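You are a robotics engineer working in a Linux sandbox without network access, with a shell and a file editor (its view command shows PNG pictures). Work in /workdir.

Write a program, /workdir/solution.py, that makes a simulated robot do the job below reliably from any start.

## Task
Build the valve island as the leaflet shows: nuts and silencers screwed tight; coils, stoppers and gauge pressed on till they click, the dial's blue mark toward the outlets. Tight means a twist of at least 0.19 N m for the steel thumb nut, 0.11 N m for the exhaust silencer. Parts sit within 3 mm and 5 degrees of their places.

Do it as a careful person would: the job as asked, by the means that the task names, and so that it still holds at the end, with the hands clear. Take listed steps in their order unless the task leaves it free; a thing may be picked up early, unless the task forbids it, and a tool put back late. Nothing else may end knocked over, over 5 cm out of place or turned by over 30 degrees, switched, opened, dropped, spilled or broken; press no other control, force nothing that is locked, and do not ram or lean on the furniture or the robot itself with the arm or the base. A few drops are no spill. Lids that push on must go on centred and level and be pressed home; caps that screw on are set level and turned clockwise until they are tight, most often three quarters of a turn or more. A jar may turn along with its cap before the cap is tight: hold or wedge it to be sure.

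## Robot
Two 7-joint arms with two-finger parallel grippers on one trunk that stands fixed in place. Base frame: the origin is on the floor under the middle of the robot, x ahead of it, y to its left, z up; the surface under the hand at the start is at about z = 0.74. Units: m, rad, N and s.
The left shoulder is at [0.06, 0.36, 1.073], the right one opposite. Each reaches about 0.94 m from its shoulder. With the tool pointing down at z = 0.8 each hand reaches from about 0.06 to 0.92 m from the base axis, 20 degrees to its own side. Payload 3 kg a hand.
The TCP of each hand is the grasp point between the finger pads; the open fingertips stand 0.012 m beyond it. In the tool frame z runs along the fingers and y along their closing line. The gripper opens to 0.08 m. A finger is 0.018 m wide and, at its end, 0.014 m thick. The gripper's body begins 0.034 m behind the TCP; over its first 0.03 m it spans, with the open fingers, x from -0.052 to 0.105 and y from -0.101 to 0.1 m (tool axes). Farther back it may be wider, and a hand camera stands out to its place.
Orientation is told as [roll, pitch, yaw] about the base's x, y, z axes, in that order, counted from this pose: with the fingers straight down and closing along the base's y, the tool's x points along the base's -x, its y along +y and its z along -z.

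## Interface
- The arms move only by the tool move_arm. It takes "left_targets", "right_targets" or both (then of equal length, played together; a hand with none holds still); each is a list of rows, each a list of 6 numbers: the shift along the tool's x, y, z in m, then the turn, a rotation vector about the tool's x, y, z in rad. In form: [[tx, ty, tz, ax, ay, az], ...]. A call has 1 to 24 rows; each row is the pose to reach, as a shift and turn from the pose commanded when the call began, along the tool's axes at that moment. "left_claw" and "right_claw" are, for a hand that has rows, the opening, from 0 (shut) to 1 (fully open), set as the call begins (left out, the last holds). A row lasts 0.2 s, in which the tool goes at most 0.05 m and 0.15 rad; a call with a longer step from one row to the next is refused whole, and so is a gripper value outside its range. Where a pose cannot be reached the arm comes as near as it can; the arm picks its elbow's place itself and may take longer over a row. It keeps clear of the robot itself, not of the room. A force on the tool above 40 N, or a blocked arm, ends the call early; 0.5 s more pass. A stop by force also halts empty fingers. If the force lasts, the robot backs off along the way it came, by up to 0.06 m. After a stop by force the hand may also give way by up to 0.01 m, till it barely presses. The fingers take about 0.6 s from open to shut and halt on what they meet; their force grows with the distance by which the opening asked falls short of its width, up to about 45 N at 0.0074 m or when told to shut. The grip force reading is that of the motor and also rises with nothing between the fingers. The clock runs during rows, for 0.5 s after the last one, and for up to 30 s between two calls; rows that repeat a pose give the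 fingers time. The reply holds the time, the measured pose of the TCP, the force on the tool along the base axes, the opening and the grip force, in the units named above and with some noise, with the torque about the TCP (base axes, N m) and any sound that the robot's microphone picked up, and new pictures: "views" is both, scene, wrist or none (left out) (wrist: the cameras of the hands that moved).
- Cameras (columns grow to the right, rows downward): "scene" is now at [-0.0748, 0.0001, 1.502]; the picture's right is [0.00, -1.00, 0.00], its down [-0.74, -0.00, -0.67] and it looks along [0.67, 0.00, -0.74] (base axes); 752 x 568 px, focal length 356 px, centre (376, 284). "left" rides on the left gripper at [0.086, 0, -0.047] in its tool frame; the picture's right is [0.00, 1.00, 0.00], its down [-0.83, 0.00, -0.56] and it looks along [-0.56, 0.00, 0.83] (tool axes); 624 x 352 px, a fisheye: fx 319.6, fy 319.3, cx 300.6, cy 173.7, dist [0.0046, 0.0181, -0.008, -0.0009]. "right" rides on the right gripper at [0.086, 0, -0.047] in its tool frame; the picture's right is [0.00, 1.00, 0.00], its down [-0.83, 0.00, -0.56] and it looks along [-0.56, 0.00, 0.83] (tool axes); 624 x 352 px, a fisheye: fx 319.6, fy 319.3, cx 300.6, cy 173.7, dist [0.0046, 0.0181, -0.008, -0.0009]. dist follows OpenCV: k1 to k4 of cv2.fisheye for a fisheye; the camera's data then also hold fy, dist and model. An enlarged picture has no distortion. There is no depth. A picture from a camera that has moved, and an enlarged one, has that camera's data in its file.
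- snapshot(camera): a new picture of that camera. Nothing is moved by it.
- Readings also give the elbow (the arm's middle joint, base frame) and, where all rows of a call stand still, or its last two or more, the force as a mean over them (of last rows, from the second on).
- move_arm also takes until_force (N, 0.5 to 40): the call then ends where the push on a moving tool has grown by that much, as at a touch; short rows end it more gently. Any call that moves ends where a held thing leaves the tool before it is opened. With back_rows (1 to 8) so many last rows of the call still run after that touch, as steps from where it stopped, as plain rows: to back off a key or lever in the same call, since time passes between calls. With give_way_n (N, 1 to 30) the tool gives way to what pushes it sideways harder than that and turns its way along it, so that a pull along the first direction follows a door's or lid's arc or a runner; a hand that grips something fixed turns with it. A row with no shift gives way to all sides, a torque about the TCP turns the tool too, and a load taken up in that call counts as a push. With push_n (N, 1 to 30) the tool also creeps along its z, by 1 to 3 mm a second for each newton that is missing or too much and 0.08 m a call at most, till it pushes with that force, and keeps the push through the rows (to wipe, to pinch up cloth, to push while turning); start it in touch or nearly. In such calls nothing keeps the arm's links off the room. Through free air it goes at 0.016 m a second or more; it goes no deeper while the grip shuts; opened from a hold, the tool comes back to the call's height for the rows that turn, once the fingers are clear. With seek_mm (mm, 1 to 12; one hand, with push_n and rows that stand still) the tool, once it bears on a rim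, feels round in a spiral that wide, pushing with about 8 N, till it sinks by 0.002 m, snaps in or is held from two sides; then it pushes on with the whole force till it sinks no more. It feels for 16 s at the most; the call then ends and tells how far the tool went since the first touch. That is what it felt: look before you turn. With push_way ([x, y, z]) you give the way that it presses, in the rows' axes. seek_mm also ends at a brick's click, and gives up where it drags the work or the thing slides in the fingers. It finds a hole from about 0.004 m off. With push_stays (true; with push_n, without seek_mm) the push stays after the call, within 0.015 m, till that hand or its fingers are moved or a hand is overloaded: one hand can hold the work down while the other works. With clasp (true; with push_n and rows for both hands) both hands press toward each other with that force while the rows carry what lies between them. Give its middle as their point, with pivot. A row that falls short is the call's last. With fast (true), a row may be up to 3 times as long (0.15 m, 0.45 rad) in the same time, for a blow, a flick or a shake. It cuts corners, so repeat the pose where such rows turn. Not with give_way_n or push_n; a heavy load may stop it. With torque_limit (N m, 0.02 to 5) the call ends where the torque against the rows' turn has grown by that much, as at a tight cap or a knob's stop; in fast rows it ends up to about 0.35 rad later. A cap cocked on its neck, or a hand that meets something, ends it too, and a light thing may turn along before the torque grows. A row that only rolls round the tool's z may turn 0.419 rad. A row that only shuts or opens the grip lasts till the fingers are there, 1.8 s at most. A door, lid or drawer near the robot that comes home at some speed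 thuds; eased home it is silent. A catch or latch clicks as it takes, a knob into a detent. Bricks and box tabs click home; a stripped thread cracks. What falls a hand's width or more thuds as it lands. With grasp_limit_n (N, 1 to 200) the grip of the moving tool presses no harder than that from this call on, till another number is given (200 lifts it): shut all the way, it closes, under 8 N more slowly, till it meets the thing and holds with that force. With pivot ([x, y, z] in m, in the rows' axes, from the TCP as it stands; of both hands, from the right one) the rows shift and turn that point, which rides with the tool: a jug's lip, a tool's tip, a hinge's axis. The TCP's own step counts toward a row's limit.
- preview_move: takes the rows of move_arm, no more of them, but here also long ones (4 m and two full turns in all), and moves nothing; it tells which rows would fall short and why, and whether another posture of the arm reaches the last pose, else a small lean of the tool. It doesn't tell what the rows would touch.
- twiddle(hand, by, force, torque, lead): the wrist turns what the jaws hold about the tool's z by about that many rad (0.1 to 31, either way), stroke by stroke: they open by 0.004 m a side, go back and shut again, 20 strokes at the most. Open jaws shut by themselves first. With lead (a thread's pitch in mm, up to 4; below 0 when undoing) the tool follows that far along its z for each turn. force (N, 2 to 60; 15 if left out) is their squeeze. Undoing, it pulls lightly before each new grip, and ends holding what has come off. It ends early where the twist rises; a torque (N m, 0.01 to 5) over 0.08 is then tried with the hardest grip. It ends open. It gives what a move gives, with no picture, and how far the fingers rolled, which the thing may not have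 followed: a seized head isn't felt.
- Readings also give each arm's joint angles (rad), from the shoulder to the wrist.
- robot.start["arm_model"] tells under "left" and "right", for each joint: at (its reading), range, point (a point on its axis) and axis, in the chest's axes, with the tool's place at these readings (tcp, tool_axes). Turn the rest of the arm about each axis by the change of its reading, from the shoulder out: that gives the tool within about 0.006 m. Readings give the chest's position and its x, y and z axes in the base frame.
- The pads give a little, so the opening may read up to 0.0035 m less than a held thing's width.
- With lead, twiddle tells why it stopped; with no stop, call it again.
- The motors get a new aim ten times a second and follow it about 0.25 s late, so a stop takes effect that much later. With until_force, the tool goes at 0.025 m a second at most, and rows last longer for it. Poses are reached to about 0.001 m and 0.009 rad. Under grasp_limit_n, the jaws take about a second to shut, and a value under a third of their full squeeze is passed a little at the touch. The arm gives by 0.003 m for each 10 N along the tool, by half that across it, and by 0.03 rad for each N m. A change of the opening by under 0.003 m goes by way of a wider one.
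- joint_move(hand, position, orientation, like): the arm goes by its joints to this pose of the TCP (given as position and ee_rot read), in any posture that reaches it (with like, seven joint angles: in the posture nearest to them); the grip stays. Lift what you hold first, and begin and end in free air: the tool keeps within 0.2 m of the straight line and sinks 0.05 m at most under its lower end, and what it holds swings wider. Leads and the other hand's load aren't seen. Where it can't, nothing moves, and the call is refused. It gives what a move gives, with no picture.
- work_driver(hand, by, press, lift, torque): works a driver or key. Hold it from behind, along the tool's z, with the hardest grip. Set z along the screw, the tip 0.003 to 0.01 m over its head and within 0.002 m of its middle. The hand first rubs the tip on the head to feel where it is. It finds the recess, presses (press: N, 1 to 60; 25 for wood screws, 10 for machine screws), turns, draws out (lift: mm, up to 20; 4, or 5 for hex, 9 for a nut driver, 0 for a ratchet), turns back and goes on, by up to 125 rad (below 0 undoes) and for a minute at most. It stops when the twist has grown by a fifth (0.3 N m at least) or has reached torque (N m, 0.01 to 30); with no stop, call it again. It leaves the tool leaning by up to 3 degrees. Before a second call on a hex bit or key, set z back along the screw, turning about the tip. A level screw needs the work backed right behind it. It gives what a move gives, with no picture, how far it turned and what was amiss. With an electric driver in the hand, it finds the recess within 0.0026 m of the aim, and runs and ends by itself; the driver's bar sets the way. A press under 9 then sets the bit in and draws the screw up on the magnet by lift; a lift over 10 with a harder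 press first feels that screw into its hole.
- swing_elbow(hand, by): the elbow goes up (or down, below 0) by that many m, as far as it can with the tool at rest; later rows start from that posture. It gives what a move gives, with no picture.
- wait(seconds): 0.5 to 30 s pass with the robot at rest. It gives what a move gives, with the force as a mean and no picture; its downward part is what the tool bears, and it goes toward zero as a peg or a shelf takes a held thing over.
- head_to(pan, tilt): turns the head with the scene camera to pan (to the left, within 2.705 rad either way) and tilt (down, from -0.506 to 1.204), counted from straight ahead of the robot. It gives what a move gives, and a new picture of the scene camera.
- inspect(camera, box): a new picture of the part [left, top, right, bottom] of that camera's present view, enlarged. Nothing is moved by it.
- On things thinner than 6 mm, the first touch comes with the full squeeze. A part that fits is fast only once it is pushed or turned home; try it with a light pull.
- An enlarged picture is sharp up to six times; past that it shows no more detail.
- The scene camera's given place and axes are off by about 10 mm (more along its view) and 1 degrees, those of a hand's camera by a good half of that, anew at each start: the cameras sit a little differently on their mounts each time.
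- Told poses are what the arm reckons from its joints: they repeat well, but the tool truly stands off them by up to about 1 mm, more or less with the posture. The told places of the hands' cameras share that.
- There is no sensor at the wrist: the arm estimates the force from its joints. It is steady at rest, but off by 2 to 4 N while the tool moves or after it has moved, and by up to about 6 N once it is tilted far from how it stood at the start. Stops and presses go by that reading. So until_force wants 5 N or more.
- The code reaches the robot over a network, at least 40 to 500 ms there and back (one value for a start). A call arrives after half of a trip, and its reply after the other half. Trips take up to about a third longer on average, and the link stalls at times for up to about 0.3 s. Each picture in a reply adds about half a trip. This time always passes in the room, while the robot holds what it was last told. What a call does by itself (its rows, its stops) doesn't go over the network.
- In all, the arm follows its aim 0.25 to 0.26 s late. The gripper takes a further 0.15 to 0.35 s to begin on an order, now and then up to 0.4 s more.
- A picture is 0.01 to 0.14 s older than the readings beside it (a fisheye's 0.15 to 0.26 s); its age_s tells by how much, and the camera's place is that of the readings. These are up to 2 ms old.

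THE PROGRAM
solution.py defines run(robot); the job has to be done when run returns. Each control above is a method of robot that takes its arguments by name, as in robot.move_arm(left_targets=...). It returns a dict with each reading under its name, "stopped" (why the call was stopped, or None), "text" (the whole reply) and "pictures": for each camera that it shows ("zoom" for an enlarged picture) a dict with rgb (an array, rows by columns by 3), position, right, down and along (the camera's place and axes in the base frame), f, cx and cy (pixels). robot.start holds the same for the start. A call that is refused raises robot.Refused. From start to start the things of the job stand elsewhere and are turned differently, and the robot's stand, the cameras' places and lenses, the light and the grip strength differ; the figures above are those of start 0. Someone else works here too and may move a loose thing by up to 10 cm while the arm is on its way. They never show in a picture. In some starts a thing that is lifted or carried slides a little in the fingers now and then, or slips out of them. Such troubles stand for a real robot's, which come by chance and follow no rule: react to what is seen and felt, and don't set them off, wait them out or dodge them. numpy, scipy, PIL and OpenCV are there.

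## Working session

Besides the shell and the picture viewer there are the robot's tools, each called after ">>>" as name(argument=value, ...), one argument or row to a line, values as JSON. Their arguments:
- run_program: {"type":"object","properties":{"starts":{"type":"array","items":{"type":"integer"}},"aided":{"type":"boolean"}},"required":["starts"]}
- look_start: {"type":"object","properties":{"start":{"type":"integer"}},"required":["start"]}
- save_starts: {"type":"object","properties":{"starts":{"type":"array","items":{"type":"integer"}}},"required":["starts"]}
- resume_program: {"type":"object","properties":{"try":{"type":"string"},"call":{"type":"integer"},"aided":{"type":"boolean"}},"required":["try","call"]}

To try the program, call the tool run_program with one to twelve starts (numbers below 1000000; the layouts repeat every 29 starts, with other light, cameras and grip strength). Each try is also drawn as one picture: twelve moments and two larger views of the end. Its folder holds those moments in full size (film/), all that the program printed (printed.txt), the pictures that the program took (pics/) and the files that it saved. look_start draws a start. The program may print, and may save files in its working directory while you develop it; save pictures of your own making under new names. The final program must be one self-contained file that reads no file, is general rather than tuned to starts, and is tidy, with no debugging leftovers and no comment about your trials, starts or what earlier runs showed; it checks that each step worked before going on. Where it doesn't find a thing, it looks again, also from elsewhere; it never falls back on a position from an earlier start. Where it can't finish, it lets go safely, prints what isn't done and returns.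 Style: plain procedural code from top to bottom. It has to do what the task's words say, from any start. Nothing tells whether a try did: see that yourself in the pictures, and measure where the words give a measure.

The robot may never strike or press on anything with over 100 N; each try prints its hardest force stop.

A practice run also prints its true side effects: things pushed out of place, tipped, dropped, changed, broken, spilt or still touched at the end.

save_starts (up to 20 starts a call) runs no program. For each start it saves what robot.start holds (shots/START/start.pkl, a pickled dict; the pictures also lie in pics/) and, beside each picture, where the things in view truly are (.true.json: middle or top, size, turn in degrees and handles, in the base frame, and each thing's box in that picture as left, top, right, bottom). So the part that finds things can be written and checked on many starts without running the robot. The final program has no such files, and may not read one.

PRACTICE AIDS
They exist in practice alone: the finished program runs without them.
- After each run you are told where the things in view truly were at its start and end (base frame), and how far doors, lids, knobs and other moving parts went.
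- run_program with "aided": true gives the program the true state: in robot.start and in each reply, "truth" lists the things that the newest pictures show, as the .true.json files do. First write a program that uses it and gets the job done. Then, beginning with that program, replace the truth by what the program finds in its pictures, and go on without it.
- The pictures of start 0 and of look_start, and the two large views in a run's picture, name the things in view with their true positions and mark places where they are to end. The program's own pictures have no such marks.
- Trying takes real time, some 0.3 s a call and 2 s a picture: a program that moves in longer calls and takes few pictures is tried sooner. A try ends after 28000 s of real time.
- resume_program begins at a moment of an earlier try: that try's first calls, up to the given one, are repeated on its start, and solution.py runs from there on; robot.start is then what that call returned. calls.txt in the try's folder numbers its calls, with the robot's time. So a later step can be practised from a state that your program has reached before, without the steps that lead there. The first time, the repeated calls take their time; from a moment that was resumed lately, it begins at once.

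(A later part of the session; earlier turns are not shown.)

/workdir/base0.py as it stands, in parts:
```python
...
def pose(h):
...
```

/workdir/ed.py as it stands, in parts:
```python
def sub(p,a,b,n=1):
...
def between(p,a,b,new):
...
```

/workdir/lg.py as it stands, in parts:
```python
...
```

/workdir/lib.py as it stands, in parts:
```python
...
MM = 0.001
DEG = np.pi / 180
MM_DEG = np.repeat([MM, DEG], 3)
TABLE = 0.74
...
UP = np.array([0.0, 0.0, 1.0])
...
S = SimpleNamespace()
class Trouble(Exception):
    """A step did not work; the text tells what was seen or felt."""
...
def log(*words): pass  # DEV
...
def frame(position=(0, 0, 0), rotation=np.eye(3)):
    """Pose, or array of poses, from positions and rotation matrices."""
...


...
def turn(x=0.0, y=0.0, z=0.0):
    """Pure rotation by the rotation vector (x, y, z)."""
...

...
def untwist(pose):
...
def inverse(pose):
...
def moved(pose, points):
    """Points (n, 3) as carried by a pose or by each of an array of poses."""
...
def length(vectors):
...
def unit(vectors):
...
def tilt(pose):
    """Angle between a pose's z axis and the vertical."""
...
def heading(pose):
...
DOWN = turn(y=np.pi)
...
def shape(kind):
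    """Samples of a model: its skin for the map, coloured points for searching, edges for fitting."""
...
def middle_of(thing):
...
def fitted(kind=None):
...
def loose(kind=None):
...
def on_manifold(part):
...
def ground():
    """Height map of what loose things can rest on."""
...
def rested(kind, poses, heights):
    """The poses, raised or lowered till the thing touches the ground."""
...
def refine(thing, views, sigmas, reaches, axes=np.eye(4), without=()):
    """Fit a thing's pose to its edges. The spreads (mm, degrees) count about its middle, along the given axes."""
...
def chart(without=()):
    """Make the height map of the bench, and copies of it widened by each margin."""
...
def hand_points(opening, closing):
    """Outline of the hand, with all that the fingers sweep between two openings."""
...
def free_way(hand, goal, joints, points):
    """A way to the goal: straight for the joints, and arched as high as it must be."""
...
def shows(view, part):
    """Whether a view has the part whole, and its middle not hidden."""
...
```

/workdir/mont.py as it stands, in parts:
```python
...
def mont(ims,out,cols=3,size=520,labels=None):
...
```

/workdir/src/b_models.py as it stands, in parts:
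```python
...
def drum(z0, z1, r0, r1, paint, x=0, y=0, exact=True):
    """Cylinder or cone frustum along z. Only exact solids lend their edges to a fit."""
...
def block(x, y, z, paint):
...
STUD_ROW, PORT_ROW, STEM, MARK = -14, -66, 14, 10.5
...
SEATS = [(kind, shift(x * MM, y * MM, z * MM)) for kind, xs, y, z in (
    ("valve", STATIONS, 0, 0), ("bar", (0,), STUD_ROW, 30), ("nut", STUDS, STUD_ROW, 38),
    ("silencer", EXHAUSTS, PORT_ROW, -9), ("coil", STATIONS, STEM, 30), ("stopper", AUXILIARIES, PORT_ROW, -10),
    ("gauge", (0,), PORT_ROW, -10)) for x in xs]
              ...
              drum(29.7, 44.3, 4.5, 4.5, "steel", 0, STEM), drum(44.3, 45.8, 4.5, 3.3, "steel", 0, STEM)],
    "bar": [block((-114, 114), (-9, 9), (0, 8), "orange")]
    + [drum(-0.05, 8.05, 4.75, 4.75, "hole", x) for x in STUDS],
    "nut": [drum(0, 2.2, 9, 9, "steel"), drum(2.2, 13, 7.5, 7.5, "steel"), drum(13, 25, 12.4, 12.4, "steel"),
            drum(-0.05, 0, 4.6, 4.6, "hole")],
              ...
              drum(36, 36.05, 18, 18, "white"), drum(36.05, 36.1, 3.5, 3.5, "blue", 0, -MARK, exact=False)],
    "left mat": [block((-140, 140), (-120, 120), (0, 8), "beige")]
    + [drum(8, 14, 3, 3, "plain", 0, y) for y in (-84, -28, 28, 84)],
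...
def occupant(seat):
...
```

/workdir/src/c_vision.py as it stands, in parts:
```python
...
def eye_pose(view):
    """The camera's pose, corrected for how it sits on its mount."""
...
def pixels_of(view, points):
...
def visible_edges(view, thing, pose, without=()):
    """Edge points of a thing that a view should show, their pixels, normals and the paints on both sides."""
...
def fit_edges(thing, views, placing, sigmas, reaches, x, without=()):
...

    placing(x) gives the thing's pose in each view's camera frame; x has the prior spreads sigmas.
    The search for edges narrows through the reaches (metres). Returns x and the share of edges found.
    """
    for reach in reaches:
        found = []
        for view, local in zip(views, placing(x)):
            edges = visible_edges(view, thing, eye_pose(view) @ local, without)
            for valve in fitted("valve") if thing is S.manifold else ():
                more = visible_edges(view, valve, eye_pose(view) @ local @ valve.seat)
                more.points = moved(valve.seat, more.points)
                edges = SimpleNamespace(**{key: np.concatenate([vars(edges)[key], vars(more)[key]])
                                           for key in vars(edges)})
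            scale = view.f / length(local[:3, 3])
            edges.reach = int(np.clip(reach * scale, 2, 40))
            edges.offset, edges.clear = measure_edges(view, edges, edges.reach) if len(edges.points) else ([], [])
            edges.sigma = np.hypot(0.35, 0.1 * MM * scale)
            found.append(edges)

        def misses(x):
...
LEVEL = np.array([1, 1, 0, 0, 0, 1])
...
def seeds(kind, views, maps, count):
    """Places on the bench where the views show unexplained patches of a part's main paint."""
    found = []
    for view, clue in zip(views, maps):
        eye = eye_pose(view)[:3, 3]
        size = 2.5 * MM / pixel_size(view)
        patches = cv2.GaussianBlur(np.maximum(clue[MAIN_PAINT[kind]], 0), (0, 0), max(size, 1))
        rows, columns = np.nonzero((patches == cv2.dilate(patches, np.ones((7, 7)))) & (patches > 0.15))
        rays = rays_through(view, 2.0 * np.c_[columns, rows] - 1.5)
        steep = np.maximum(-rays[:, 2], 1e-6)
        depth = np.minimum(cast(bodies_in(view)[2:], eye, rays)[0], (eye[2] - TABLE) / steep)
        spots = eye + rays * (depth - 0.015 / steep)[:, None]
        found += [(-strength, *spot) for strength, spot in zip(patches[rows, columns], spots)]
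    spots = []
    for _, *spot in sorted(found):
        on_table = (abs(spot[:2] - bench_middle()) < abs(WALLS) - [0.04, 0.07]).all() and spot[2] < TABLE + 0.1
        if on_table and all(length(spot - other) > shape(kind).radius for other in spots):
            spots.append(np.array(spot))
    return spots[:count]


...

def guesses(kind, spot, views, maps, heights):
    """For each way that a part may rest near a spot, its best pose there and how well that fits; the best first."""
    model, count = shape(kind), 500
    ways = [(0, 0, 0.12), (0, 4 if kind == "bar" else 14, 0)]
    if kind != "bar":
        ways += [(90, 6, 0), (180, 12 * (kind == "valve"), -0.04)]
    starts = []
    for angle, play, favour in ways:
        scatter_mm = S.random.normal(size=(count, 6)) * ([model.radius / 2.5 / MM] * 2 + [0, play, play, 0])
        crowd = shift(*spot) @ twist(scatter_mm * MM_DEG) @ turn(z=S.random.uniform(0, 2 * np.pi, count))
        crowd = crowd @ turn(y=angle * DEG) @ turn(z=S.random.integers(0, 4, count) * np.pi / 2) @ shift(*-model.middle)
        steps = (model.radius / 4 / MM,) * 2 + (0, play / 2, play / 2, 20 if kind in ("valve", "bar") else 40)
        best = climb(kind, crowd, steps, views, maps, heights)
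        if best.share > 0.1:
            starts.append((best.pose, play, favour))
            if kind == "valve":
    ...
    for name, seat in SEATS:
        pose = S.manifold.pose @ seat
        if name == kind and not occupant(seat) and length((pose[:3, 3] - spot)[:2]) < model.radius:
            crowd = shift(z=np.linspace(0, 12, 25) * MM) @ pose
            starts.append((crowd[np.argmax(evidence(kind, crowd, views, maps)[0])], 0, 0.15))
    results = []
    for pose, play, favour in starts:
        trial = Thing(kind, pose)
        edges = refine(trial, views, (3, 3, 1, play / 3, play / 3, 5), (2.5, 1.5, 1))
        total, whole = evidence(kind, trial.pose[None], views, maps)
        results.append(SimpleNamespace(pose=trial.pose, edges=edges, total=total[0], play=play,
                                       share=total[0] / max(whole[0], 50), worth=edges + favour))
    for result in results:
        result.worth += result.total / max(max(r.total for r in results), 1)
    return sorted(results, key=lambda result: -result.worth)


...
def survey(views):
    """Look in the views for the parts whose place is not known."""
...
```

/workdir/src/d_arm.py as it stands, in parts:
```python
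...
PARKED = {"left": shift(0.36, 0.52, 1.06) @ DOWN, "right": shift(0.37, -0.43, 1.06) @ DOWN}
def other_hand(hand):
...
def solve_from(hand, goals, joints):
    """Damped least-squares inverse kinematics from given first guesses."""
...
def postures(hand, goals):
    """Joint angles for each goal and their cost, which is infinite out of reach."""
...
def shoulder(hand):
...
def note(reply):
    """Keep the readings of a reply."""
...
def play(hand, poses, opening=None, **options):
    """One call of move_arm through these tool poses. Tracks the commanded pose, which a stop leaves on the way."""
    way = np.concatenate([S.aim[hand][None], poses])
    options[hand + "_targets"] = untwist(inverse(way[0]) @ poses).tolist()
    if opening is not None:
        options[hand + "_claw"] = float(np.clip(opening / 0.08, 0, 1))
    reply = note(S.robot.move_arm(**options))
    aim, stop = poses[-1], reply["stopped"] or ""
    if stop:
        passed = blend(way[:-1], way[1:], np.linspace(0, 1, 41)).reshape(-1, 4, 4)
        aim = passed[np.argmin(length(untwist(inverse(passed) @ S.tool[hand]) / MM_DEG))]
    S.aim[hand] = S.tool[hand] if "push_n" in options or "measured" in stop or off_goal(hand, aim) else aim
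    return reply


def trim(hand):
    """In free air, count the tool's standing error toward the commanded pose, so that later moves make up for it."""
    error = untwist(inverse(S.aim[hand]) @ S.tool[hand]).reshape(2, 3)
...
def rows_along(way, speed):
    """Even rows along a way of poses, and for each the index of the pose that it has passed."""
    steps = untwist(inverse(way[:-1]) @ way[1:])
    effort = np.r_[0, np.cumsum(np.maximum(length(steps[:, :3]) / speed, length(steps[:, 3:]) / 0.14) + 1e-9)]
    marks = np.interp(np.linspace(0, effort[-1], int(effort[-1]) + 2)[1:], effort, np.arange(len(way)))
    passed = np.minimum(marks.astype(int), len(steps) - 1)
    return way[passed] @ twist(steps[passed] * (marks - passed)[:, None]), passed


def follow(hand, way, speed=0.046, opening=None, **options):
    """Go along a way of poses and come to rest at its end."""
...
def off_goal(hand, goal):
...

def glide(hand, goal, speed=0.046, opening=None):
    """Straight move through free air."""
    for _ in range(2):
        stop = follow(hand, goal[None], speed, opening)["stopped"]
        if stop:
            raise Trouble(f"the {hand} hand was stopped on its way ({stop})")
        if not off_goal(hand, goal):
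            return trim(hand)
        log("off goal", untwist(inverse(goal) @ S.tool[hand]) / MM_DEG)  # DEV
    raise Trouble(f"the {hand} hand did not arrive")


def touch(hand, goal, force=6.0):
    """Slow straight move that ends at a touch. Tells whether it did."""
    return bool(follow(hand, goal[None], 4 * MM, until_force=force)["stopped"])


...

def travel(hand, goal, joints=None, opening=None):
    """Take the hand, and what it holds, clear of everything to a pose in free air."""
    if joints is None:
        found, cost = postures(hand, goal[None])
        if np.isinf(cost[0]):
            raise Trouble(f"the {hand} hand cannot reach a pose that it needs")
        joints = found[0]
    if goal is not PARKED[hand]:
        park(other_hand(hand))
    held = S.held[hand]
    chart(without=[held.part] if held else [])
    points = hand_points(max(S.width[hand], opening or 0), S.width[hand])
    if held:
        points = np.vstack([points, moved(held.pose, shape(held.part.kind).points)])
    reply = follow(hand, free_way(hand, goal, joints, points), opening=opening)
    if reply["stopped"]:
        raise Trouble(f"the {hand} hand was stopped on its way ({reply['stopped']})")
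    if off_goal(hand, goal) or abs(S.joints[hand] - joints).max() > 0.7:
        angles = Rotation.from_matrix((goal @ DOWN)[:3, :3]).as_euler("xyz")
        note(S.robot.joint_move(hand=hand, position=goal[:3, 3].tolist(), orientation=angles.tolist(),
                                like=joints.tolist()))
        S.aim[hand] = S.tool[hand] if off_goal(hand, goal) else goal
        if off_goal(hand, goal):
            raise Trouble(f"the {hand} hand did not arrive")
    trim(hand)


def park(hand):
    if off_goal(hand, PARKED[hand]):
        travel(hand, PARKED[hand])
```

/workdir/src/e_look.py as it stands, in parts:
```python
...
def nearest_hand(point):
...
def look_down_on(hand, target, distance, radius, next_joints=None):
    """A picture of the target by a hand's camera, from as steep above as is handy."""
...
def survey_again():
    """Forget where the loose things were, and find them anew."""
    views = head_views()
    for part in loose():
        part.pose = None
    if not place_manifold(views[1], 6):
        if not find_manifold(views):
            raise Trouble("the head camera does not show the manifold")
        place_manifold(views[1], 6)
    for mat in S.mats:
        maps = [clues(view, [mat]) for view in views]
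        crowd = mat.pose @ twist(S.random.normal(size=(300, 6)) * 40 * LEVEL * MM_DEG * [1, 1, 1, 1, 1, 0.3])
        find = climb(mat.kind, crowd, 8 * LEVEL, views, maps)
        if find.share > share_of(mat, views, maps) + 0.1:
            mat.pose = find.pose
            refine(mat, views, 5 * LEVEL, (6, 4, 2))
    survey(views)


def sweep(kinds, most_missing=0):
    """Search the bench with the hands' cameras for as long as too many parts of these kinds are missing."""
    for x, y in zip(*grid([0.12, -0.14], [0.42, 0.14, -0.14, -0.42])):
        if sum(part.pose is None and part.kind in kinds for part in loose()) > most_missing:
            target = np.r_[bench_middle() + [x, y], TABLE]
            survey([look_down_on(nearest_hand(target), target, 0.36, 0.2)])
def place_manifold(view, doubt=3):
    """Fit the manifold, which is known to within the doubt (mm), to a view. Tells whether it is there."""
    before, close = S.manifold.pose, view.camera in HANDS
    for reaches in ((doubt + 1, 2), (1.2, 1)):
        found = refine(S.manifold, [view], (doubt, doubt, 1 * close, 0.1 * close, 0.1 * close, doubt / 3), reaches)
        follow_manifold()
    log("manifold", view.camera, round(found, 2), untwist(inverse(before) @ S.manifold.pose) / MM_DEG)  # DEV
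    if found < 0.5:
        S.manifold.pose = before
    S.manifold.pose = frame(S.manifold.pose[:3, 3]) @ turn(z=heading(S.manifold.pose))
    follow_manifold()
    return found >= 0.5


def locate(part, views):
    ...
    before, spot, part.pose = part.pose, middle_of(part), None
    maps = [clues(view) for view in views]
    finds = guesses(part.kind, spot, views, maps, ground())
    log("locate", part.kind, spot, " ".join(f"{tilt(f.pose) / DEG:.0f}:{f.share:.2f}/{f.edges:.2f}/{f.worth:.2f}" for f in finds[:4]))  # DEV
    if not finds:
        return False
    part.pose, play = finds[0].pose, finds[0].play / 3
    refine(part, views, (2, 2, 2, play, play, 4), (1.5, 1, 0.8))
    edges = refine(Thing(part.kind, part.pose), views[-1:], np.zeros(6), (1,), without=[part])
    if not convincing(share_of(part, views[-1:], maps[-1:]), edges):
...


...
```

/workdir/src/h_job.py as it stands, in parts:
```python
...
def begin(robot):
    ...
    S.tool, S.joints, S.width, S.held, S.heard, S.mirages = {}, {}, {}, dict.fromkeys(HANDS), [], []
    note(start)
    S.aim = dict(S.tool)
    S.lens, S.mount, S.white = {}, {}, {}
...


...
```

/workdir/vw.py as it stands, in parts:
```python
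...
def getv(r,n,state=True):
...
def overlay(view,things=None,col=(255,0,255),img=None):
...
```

View /workdir/v/m.png

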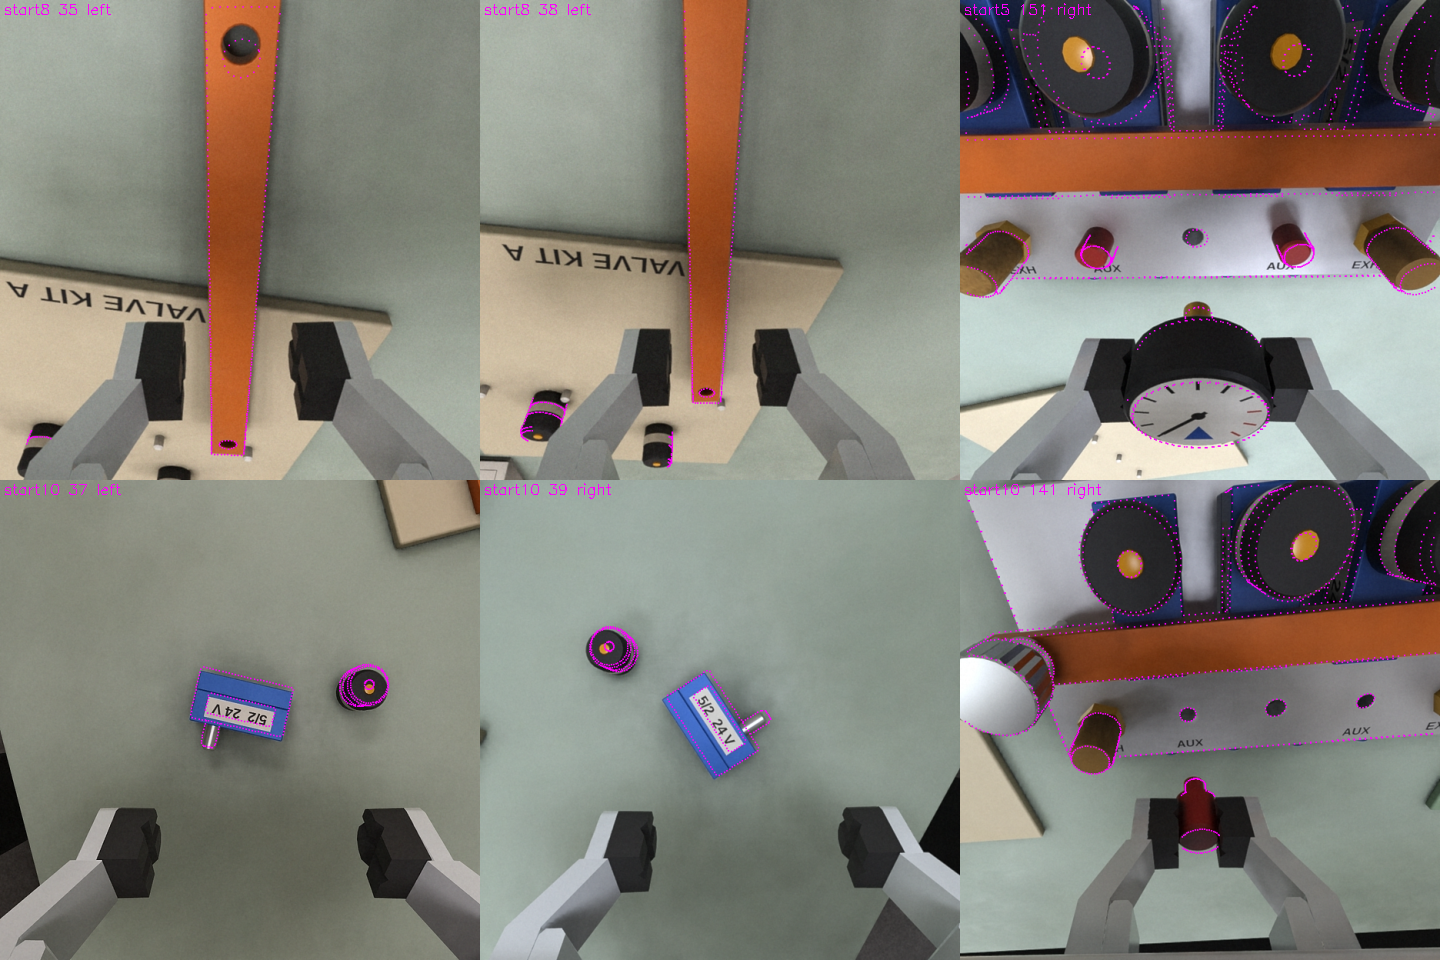

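```bash
cd /workdir
cat > t25.py <<'E'
from vw import *
v=getv('014_start19',16); goal=S.tool['right'].copy(); j=S.joints['right'].copy()
v=getv('014_start19',15)
print(S.tool['right'][:3,3],goal[:3,3],S.joints['right'],j)
chart(); pts=hand_points(0.06,0.034)
way=free_way('right',goal,j,pts)
sil=[p for p in S.parts if p.kind=='silencer' and p.pose[0,3]>.74][0]; sk=moved(sil.pose,shape('silencer').hull)
d=[length(moved(w,pts)[:,None]-sk[None]).min()*1000 for w in way]
print(np.round(d[::3])); print(way[::6,:3,3].round(3).tolist())
E
python3 t25.py; cat t20.py; grep -c "joint_move" runs/014_*/log.txt
```

```text
[ 0.8  -0.07  0.85] [ 0.8  -0.03  0.8 ] [0.02 0.96 0.4  1.35 0.36 0.61 1.77] [ 0.23  1.11  0.3   1.14 -0.47  0.69  0.42]
[64. 61. 57. 53. 48. 43. 39. 34. 29. 25. 22. 20. 19. 19. 19. 20. 19. 20. 23. 26.]
[[0.8, -0.073, 0.853], [0.799, -0.068, 0.847], [0.798, -0.063, 0.841], [0.797, -0.059, 0.835], [0.797, -0.054, 0.829], [0.797, -0.05, 0.823], [0.797, -0.047, 0.818], [0.797, -0.043, 0.813], [0.798, -0.039, 0.808], [0.799, -0.036, 0.804]]
# residuals of model edges for fitted parts in close wrist views (pose fixed in z and tilt by the manifold)
from vw import *
import collections,os
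kinds=sys.argv[1].split(','); ROWS=collections.defaultdict(list); nv=0
for r in glob.glob('/workdir/runs/'+sys.argv[2]):
  N=len(glob.glob(r+'/vw/*.pkl')); used=0
  for n in range(15,N):
    v=getv(r,n)
    if v.camera=='scene' or used>=int(sys.argv[3]): continue
    T=[t for t in fitted() if t.kind in kinds and shows(v,t) and length(middle_of(t)-eye_pose(v)[:3,3])<.2]
    if not T: continue
    keep=[(t,t.seat) for t in fitted('valve')]
    if 'valve' in kinds:
        for t,_ in keep: t.seat=None
    q=refine(S.manifold,[v],(3,3,1,.05,.05,1),(3,2,1,1))
    for t,s in keep: t.seat=s
    if q<.8: continue
    follow_manifold(); used+=1
    for t in T:
        refine(t,[v],(.15,.15,.4*(t.kind in SCREWS),0,0,.2),(1.5,1.5)); nv+=1
        (e,),rr=S.last; rr=rr*e.sigma; p=e.points; m=len(p)
        if not m: continue
        cen=np.array([0,.014,0]) if t.kind=='valve' else np.zeros(3)
        rad=length((p-cen)[:,:2]); dirs=[unit((p-cen)*[1,1,0]),np.tile(UP,(m,1))]
        nodes={(round(r_*1e3,1),round(z*1e3,1)) for s in SOLIDS[t.kind] if s.radii for r_,z in zip(s.radii,(s.low[2],s.high[2]))}
        keys=[(round(a*1e3,1),round(b*1e3,1)) for a,b in zip(rad,p[:,2])]; keys=[k if k in nodes else ('side',k[0]) for k in keys]
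        if t.kind in('valve','bar'):
            B=SOLIDS[t.kind][0].high*1e3
            for i in range(m):
                a=abs(p[i])*1e3
                if t.kind=='valve' and rad[i]<.005 and a[2]>B[2]-.5: continue
                ex=np.isclose(a[:2],B[:2]); zz=round(a[2],1) if np.isclose(a[2],B[2]) or a[2]<.01 else 'v'
                keys[i]=('box',bool(ex[0]),bool(ex[1]),zz) if ex.any() else ('other',)
                dirs[0][i]=np.sign(p[i])*np.r_[ex,0]
        G=np.stack([((pixels_of(v,moved(t.pose,p+1e-3*d))-pixels_of(v,moved(t.pose,p)))*e.normals).sum(1) for d in dirs],1)
        for i in range(m): ROWS[t.kind,keys[i]].append((*G[i],-rr[i],e.clear[i]))
print(nv,'fits')
for k in sorted(ROWS,key=str):
    a=np.array(ROWS[k])
    if len(a)<25: continue
    x=np.zeros(2)
    for _ in range(10):
        w=a[:,3]/(1+((a[:,:2]@x-a[:,2])/1.)**2)
        x=np.linalg.solve(a[:,:2].T@(a[:,:2]*w[:,None])+np.eye(2)*3,a[:,:2].T@(w*a[:,2]))
    print(k[0],*k[1],'| n',len(a),'d',x.round(2),'ok',round(np.mean(a[:,3]*(abs(a[:,:2]@x-a[:,2])<1)),2))
runs/014_start0/log.txt:6
runs/014_start10/log.txt:11
runs/014_start19/log.txt:2
runs/014_start5/log.txt:3
runs/014_start8/log.txt:3
```

```bash
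cd /workdir; (timeout 550 python3 t20.py nut,silencer,bar '014_start[15]*' 40 > v/a.txt 2>&1 &  timeout 550 python3 t20.py coil,stopper,gauge '01[14]_start[158]*' 30 > v/b.txt 2>&1; wait); cat v/a.txt v/b.txt
```

```text
59 fits
bar box False True 0.0 | n 578 d [-0.05  0.38] ok 0.89
bar box False True 8.0 | n 1858 d [-0.13  0.  ] ok 0.8
bar box True False 0.0 | n 45 d [-0.12  0.36] ok 0.96
bar box True False 8.0 | n 91 d [ 0.   -0.78] ok 0.59
bar box True True v | n 55 d [-0.17  0.  ] ok 0.55
nut side 12.4 | n 696 d [ 0.5 -0. ] ok 0.48
nut side 7.5 | n 169 d [ 0.02 -0.  ] ok 0.66
nut side 9.0 | n 38 d [-0.09 -0.  ] ok 0.92
nut 12.4 13.0 | n 769 d [ 0.27 -0.3 ] ok 0.51
nut 12.4 25.0 | n 2373 d [ 0.09 -0.08] ok 0.51
nut 7.5 2.2 | n 436 d [-0.4   0.23] ok 0.46
nut 9.0 2.2 | n 720 d [-0.04 -0.03] ok 0.73
silencer side 10.3 | n 252 d [ 0.25 -0.  ] ok 0.89
silencer 10.3 15.0 | n 164 d [ 0.14 -0.3 ] ok 0.7
silencer 10.3 37.0 | n 258 d [ 0.21 -0.71] ok 0.94
silencer 8.7 39.7 | n 275 d [ 0.32 -0.4 ] ok 0.72
2 fits
stopper side 7.4 | n 72 d [ 0.04 -0.  ] ok 1.0
stopper 6.8 25.5 | n 110 d [ 0.54 -0.25] ok 0.55
stopper 7.4 24.5 | n 72 d [0.22 0.1 ] ok 1.0
```

```bash
cd /workdir; python3 - <<'E'
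s=open('t20.py').read()
a=s.index("    T=[t for t in fitted()"); b=s.index("        (e,),rr=S.last")
s=s[:a]+'''    if any(S.held.values()): continue
    T=[t for t in loose() if t.kind in kinds and t.pose is not None and tilt(t.pose)<.04 and length(middle_of(t)-v.target)<.01 and shows(v,t) and not on_manifold(t)]
    for t in T:
        g=ground(); t.pose=frame(t.pose[:3,3])@turn(z=heading(t.pose))
        z=rested(t.kind,t.pose[None],g)[0][2,3]; z=.74 if abs(z-.74)<.002 else .748 if abs(z-.748)<.002 else None
        if z is None: continue
        t.pose[2,3]=z
        q=refine(t,[v],(3,3,0,0,0,2),(4,2,1.5,1.5))
        if q<.45: continue
        nv+=1
'''+s[b:]
open('t26.py','w').write(s)
E
(timeout 550 python3 t26.py nut,silencer,bar '01[14]_start*' 40 > v/a.txt 2>&1 &  timeout 550 python3 t26.py coil,stopper,gauge '01[14]_start*' 30 > v/b.txt 2>&1; wait); cat v/a.txt v/b.txt
```

```text
59 fits
bar box False True 8.0 | n 2780 d [-0.23  0.88] ok 0.97
bar box True False 8.0 | n 154 d [-0.36  0.17] ok 0.86
bar other | n 363 d [ 0.   -0.12] ok 0.83
nut side 12.4 | n 240 d [-0.06 -0.  ] ok 0.21
nut 12.4 13.0 | n 228 d [0.31 0.31] ok 0.23
nut 12.4 25.0 | n 2263 d [-0.15  0.02] ok 0.63
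nut 7.5 2.2 | n 162 d [-0.09  1.16] ok 0.67
nut 9.0 2.2 | n 226 d [-0.02  0.27] ok 0.73
silencer side 10.3 | n 180 d [ 0.19 -0.  ] ok 0.92
silencer 10.3 15.0 | n 132 d [0.2  0.01] ok 0.49
silencer 10.3 37.0 | n 1156 d [ 0.18 -0.39] ok 0.95
silencer 8.7 39.7 | n 645 d [0.28 0.22] ok 0.63
56 fits
coil side 12.0 | n 538 d [-0.02 -0.  ] ok 0.66
coil 10.8 24.6 | n 1153 d [-0.35  0.46] ok 0.46
coil 12.0 14.0 | n 812 d [ 0.09 -0.02] ok 0.98
coil 12.0 23.0 | n 3026 d [-0.01 -0.14] ok 0.72
coil 12.0 7.5 | n 816 d [0.07 0.47] ok 0.92
coil 2.7 24.6 | n 401 d [0.09 0.29] ok 0.87
coil 2.7 25.3 | n 480 d [0.06 0.52] ok 0.85
gauge side 20.0 | n 80 d [0.11 0.  ] ok 1.0
gauge 18.0 36.0 | n 1100 d [0.22 0.28] ok 1.0
gauge 18.3 36.0 | n 558 d [-0.08  0.31] ok 1.0
gauge 20.0 19.5 | n 260 d [0.09 0.13] ok 0.99
gauge 20.0 34.5 | n 938 d [0.16 0.09] ok 0.92
stopper side 7.4 | n 360 d [ 0.08 -0.  ] ok 1.0
stopper 6.8 25.5 | n 880 d [ 0.67 -0.85] ok 0.8
stopper 7.4 24.5 | n 1170 d [0.14 0.01] ok 0.99
stopper 7.4 9.7 | n 177 d [0.07 0.25] ok 0.95
```

```bash
cd /workdir; cat ed.py; grep -h "heard" runs/01[14]_*/log.txt | grep -o "heard[^']*'" | sort | uniq -c; python3 lg.py 014_start10 11 17 "  at |seated" 110 | uniq | head -50
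```

```text
def sub(p,a,b,n=1):
    p='/workdir/'+p; s=open(p).read(); assert s.count(a)==n,(p,a,s.count(a)); open(p,'w').write(s.replace(a,b))
def between(p,a,b,new):
    p='/workdir/'+p; s=open(p).read(); i=s.index(a); j=s.index(b,i) if b else len(s); open(p,'w').write(s[:i]+new+s[j:])
    105 heard: snap'
[868 v120 2196s r3148 c340] ===== 11 coil [-60. 14. 30.]
[887 v124] seated coil 0.72 0.7 [-0.06 0.27 0.61 -0.07 0.04 -0. ]
[887 v124 2240s r3198 c351] ===== 12 coil [-20. 14. 30.]
[906 v128] seated coil 0.83 0.66 [-0.02 0.82 0.61 -0.12 0.08 -0. ]
[906 v128 2287s r3244 c360] ===== 13 coil [20. 14. 30.]
[924 v132] seated coil 0.67 0.64 [-0.43 -0.06 0.45 0.13 -0.13 -0. ]
[924 v132 2333s r3291 c370] ===== 14 coil [60. 14. 30.]
[958 v139] seated coil 0.53 0.73 [0.44 0.44 0.87 0.08 0.15 0. ]
[958 v139 2412s r3368 c389] ===== 15 stopper [-48. -66. -10.]
[998 v150] seated stopper 0.42 0.76 [ 0.08 0.26 1.01 -0.02 0.02 -0. ]
[998 v150 2492s r3448 c404] ===== 16 stopper [ 48. -66. -10.]
[1015 v154] seated stopper 0.51 0.77 [ 0.1 -0.58 1.16 0.03 -0. -0. ]
[1015 v154 2524s r3486 c409] ===== 17 gauge [ 0. -66. -10.]
[1033 v158] seated gauge 0.44 0.95 [-0.01 -0.29 0.18 0.06 0.03 0.37]
```

```bash
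cd /workdir; for r in 014_start10 014_start5 011_start8; do python3 lg.py $r 11 17 " at \[" 200 | sed 's/^\[[0-9]* v[0-9]*\] at //' | awk '/=====/{printf "\n%s: ", $(NF-3); next} {gsub(/[\[\]]/,""); k=$3 " " $7 $8 $9 $10; if(k!=p) printf "%s | ", k; p=k}'; done; echo; for r in 014_start10 014_start5 014_start19 014_start8 014_start0 011_start8; do python3 lg.py $r 0 4 " at \[" 200 | sed 's/^\[[0-9]* v[0-9]*\] at //' | awk '/=====/{printf " // "; next} {gsub(/[\[\]]/,""); k=$3; if(k!=p) printf "%s ", k; p=k}'; echo; done
```

```text
coil: 20.14  | 0.54 'heard:snap' | 
coil: 19.91  | 0.31 'heard:snap' | 
coil: 19.78  | -0.31 'heard:snap' | -0.21 'heard:snap' | 
coil: 19.53  | 0.53 'heard:snap' | 
stopper: 14.08  | 0.68 'heard:snap' | 
[: 14.31  | 0.71 'heard:snap' | 
[: 14.17  | 0.27 'heard:snap' | 
coil: 19.99  | 13.39  | -0.11 'heard:snap' | 
coil: 19.88  | -0.21 'heard:snap' | -0.32 'heard:snap' | 
coil: 20.09  | -0.21 'heard:snap' | 
coil: 20.28  | 13.18  | -0.12 'heard:snap' | 
stopper: 13.9  | 0.8 'heard:snap' | 
[: 13.85  | 0.55 'heard:snap' | 
[: 14.08  | -0.11 'heard:snap' | -0.12 'heard:snap' | 
coil: 19.65  | -0.45 'heard:snap' | 
coil: 20.43  | -0.47 'heard:snap' | 
coil: 20.28  | 0.89 'heard:snap' | 
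coil: 20.15  | -1.35 'heard:snap' | 
stopper: 13.86  | 1.06 'heard:snap' | 1.16 'heard:snap' | 
[: 12.98  | 1.27 'heard:snap' | 1.28 'heard:snap' | 
[: 14.18  | 0.38 'heard:snap' | 
 // 12.29 0.29  // 11.77 -0.03  // 12.75 0.15  // 12.46 0.56  // 24.29 0.61 
 // 12.24 0.54  // 12.02 7.62 0.22  // 12.8 8.2 0.3  // 12.56 0.46  // 23.94 19.54 19.34 -1.01 
 // 12.94 0.74  // 12.37 0.57  // 12.29 0.09  // 12.75 -0.25  // 23.91 0.01 
 // 12.01 -0.09  // 12.67 -0.33  // 12.28 8.08 7.08 -0.73  // 12.67 0.87  // 23.86 -0.64 
 // 12.16 0.86  // 12.5 7.8 0.1  // 12.72 -0.08  // 12.52 6.32 -0.58  // 24.28 -0.62 
 // 12.29 1.19  // 12.67 6.87 -0.23  // 12.75 7.55 6.75 -0.45  // 12.34 8.44 8.24 0.24  // 23.84 17.14 -2.26 
```

```bash
cd /workdir; cp -r src /tmp/src_014; python3 - <<'E'
from ed import *
# ---- models
sub('src/b_models.py','"bar": [block((-114, 114), (-9, 9), (0, 8), "orange")]','"bar": [block((-113.7, 113.7), (-8.83, 8.83), (0, 8), "orange")]')
between('src/b_models.py','    "nut": [drum','    "left mat"','''    "nut": [drum(0, 2.3, 9, 9, "steel"), drum(2.3, 3.2, 9, 7.4, "steel"), drum(3.2, 13, 7.5, 7.5, "steel"),
            drum(13, 25, 12.7, 12.25, "steel"), drum(-0.05, 0, 4.6, 4.6, "hole")],
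    "silencer": [drum(0, 2.2, 5, 6.4, "brass"), drum(2.2, 9, 6.4, 6.4, "brass"),
                 drum(9, 15, 12, 12, "brass", exact=False), drum(15, 36.6, 10.5, 10.5, "brown"),
                 drum(36.6, 39.8, 10.5, 9, "brown")],
    "coil": [drum(0, 8, 12, 12, "black"), drum(8, 14, 12.08, 12.08, "band"), drum(14, 22.9, 12, 12, "black"),
             drum(22.9, 25, 12, 10.5, "gloss"), drum(25, 25.8, 2.77, 2.77, "brass")],
    "stopper": [drum(0, 1.3, 2.8, 4, "red"), drum(1.3, 10, 4, 4, "red"), drum(10, 24.6, 7.5, 7.5, "red"),
                drum(24.6, 25.6, 7.5, 6.5, "red", exact=False)],
    "gauge": [drum(0, 1.3, 3.8, 5, "brass"), drum(1.3, 10, 5, 5, "brass"), drum(10, 18, 7.5, 7.5, "brass"),
              drum(18, 19.6, 18.5, 20.1, "black"), drum(19.6, 34.6, 20.1, 20.1, "black"),
              drum(34.6, 36.2, 20.1, 18.3, "black"), drum(36.2, 36.25, 18.2, 18.2, "white"),
              drum(36.25, 36.3, 3.5, 3.5, "blue", 0, -MARK, exact=False)],
''')
# ---- arm
sub('src/d_arm.py','''    S.aim[hand] = S.tool[hand] if "push_n" in options or "measured" in stop or off_goal(hand, aim) else aim
''','''    S.aim[hand] = S.tool[hand] if "push_n" in options or "measured" in stop or off_goal(hand, aim) else aim
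    held = S.held[hand]
    if held and (S.width[hand] < held.width - 4 * MM or "left the tool" in stop):
        S.held[hand] = None
        raise Trouble(f"the {held.part.kind} has left the fingers")
''')
sub('src/d_arm.py','''    """Even rows along a way of poses, and for each the index of the pose that it has passed."""
    steps = untwist(inverse(way[:-1]) @ way[1:])
''','''    """Rows along a way of poses, shorter near the bench, and for each the index of the pose that it has passed."""
    steps = untwist(inverse(way[:-1]) @ way[1:])
    speed = np.minimum(speed, np.interp(way[1:, 2, 3] - TABLE, [0.08, 0.16], [0.018, 0.046]))
''')
between('src/d_arm.py','def glide','def touch','''def glide(hand, goal, speed=0.046):
    """Straight move through free air; on the way down it ends at a touch."""
    options = {"until_force": 14} if goal[2, 3] < S.aim[hand][2, 3] else {}
    for _ in range(2):
        stop = follow(hand, goal[None], speed, **options)["stopped"]
        if stop:
            raise Trouble(f"the {hand} hand was stopped on its way ({stop})")
        if not off_goal(hand, goal):
            return trim(hand)
        log("off goal", untwist(inverse(goal) @ S.tool[hand]) / MM_DEG)  # DEV
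    raise Trouble(f"the {hand} hand did not arrive")


''')
between('src/d_arm.py','def travel','def park','''def lead(hand, goal, joints, opening=None):
    """Lead the tool, and what it holds, clear of everything to a pose in free air."""
    held = S.held[hand]
    chart(without=[held.part] if held else [])
    points = hand_points(max(S.width[hand], opening or 0), S.width[hand])
    if held:
        points = np.vstack([points, moved(held.pose, shape(held.part.kind).points)])
    stop = follow(hand, free_way(hand, goal, joints, points), opening=opening)["stopped"]
    if stop:
        raise Trouble(f"the {hand} hand was stopped on its way ({stop})")


def raised(hand, pose, joints):
    """A pose well above the bench near this one, and its joints."""
    inward = unit((shoulder(hand) - pose[:3, 3]) * [1, 1, 0])
    poses = frame(max(TABLE + 0.21 - pose[2, 3], 0) * UP + np.outer([0, 0.04, 0.08, 0.12, -0.06], inward)) @ pose
    found, reached = solve_from(hand, poses, np.tile(joints, (len(poses), 1)))
    return poses[np.argmax(reached)], found[np.argmax(reached)]


def change_posture(hand, goal, joints):
    """Go by the joints, high above the bench, to over the goal."""
    lead(hand, *raised(hand, S.aim[hand], S.joints[hand]))
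    goal, joints = raised(hand, goal, joints)
    angles = Rotation.from_matrix((goal @ DOWN)[:3, :3]).as_euler("xyz")
    try:
        note(S.robot.joint_move(hand=hand, position=goal[:3, 3].tolist(), orientation=angles.tolist(),
                                like=joints.tolist()))
        S.aim[hand] = S.tool[hand] if off_goal(hand, goal) else goal
    except S.robot.Refused as refusal:
        print(f"The {hand} arm keeps its posture: {refusal}")


def travel(hand, goal, joints, opening=None):
    """Take the hand to a pose in free air. Led out of a twisted posture by its tool, an arm may drop its elbow."""
    if goal is not PARKED[hand]:
        park(other_hand(hand))
    twisted = abs(np.array([S.joints[hand], joints])[:, [2, 4]]).max() > 0.9 and length(S.joints[hand] - joints) > 1.5
    if not twisted:
        lead(hand, goal, joints, opening)
    if twisted or off_goal(hand, goal) or abs(S.joints[hand] - joints).max() > 0.8:
        log("posture", twisted, S.joints[hand], joints)  # DEV
        change_posture(hand, goal, joints)
        lead(hand, goal, joints, opening)
    if off_goal(hand, goal):
        raise Trouble(f"the {hand} hand did not arrive")
    trim(hand)


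''')
sub('src/d_arm.py','        travel(hand, PARKED[hand])','        travel(hand, PARKED[hand], postures(hand, PARKED[hand][None])[0][0])')
# ---- vision
sub('src/c_vision.py','''            for valve in fitted("valve") if thing is S.manifold else ():
                more = visible_edges(view, valve, eye_pose(view) @ local @ valve.seat)
                more.points = moved(valve.seat, more.points)
''','''            for part in [part for part in fitted() if thing is S.manifold and part.kind not in ("bar", "nut")]:
                more = visible_edges(view, part, eye_pose(view) @ local @ part.seat)
                more.points = moved(part.seat, more.points)
''')
sub('src/c_vision.py','''def guesses(kind, spot, views, maps, heights):
''','''def guesses(kind, spot, views, maps, heights, before=None):
''')
sub('src/c_vision.py','''    starts = []
    for angle''','''    starts = [] if before is None else [(before, 0, 0.14) if tilt(before) < DEG else (before, 6, 0.02)]
    for angle''')
sub('src/c_vision.py','''        edges = refine(trial, views, (3, 3, 1, play / 3, play / 3, 5), (2.5, 1.5, 1))
''','''        edges = refine(trial, views, (3, 3, 1 if play else 0.3, play / 3, play / 3, 5), (2.5, 1.5, 1))
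''')
sub('src/c_vision.py','''    return spots[:count]
''','''    seats = [S.manifold.pose @ seat for name, seat in SEATS if name == kind and not occupant(seat)]
    return spots[:count] + [moved(seat, shape(kind).middle[None])[0] for seat in seats if kind == S.doubted]
''')
# ---- look
sub('src/e_look.py','''    finds = guesses(part.kind, spot, views, maps, ground())
''','''    finds = guesses(part.kind, spot, views, maps, ground(), before)
''')
sub('src/e_look.py','''    refine(part, views, (2, 2, 2, play, play, 4), (1.5, 1, 0.8))
''','''    refine(part, views, (2, 2, 1 if len(views) > 1 else 0.2, play, play, 4), (1.5, 1, 0.8))
''')
sub('src/e_look.py','''    if found < 0.5:
        S.manifold.pose = before''','''    if found < 0.42:
        S.manifold.pose = before''')
sub('src/e_look.py','return found >= 0.5','return found >= 0.42')
sub('src/e_look.py','''            refine(mat, views, 5 * LEVEL, (6, 4, 2))
    survey(views)
''','''            refine(mat, views, 5 * LEVEL, (6, 4, 2))
    if S.doubted:
        target = middle_of(S.manifold)
        close = look_down_on(nearest_hand(target), target, 0.26, 0.14)
        place_manifold(close)
        survey([close])
        S.doubted = None
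    survey(views)
''')
sub('src/h_job.py','''    note(start)
''','''    S.doubted = None
    note(start)
''')
E
python3 build.py hooks; python3 - <<'E'
import sys; sys.path.insert(0,'/workdir')
from vw import *
ims=[]
for r,n in (('014_start10',140),('014_start10',147),('014_start5',135)):
    v=getv(r,n); t=[p for p in loose('stopper') if p.pose is not None and length(middle_of(p)-v.target)<.02][0]
    refine(t,[v],(3,3,.1,0,0,0),(2,1,1))
    c=pixels_of(v,middle_of(t)[None])[0].astype(int); ims+= [v.rgb[max(c[1]-130,0):c[1]+130,max(c[0]-130,0):c[0]+130],overlay(v)[max(c[1]-130,0):c[1]+130,max(c[0]-130,0):c[0]+130]]
mont(ims,'/workdir/v/m.png',6,260,list('abcdef'))
E
```

```text
(no output)
```

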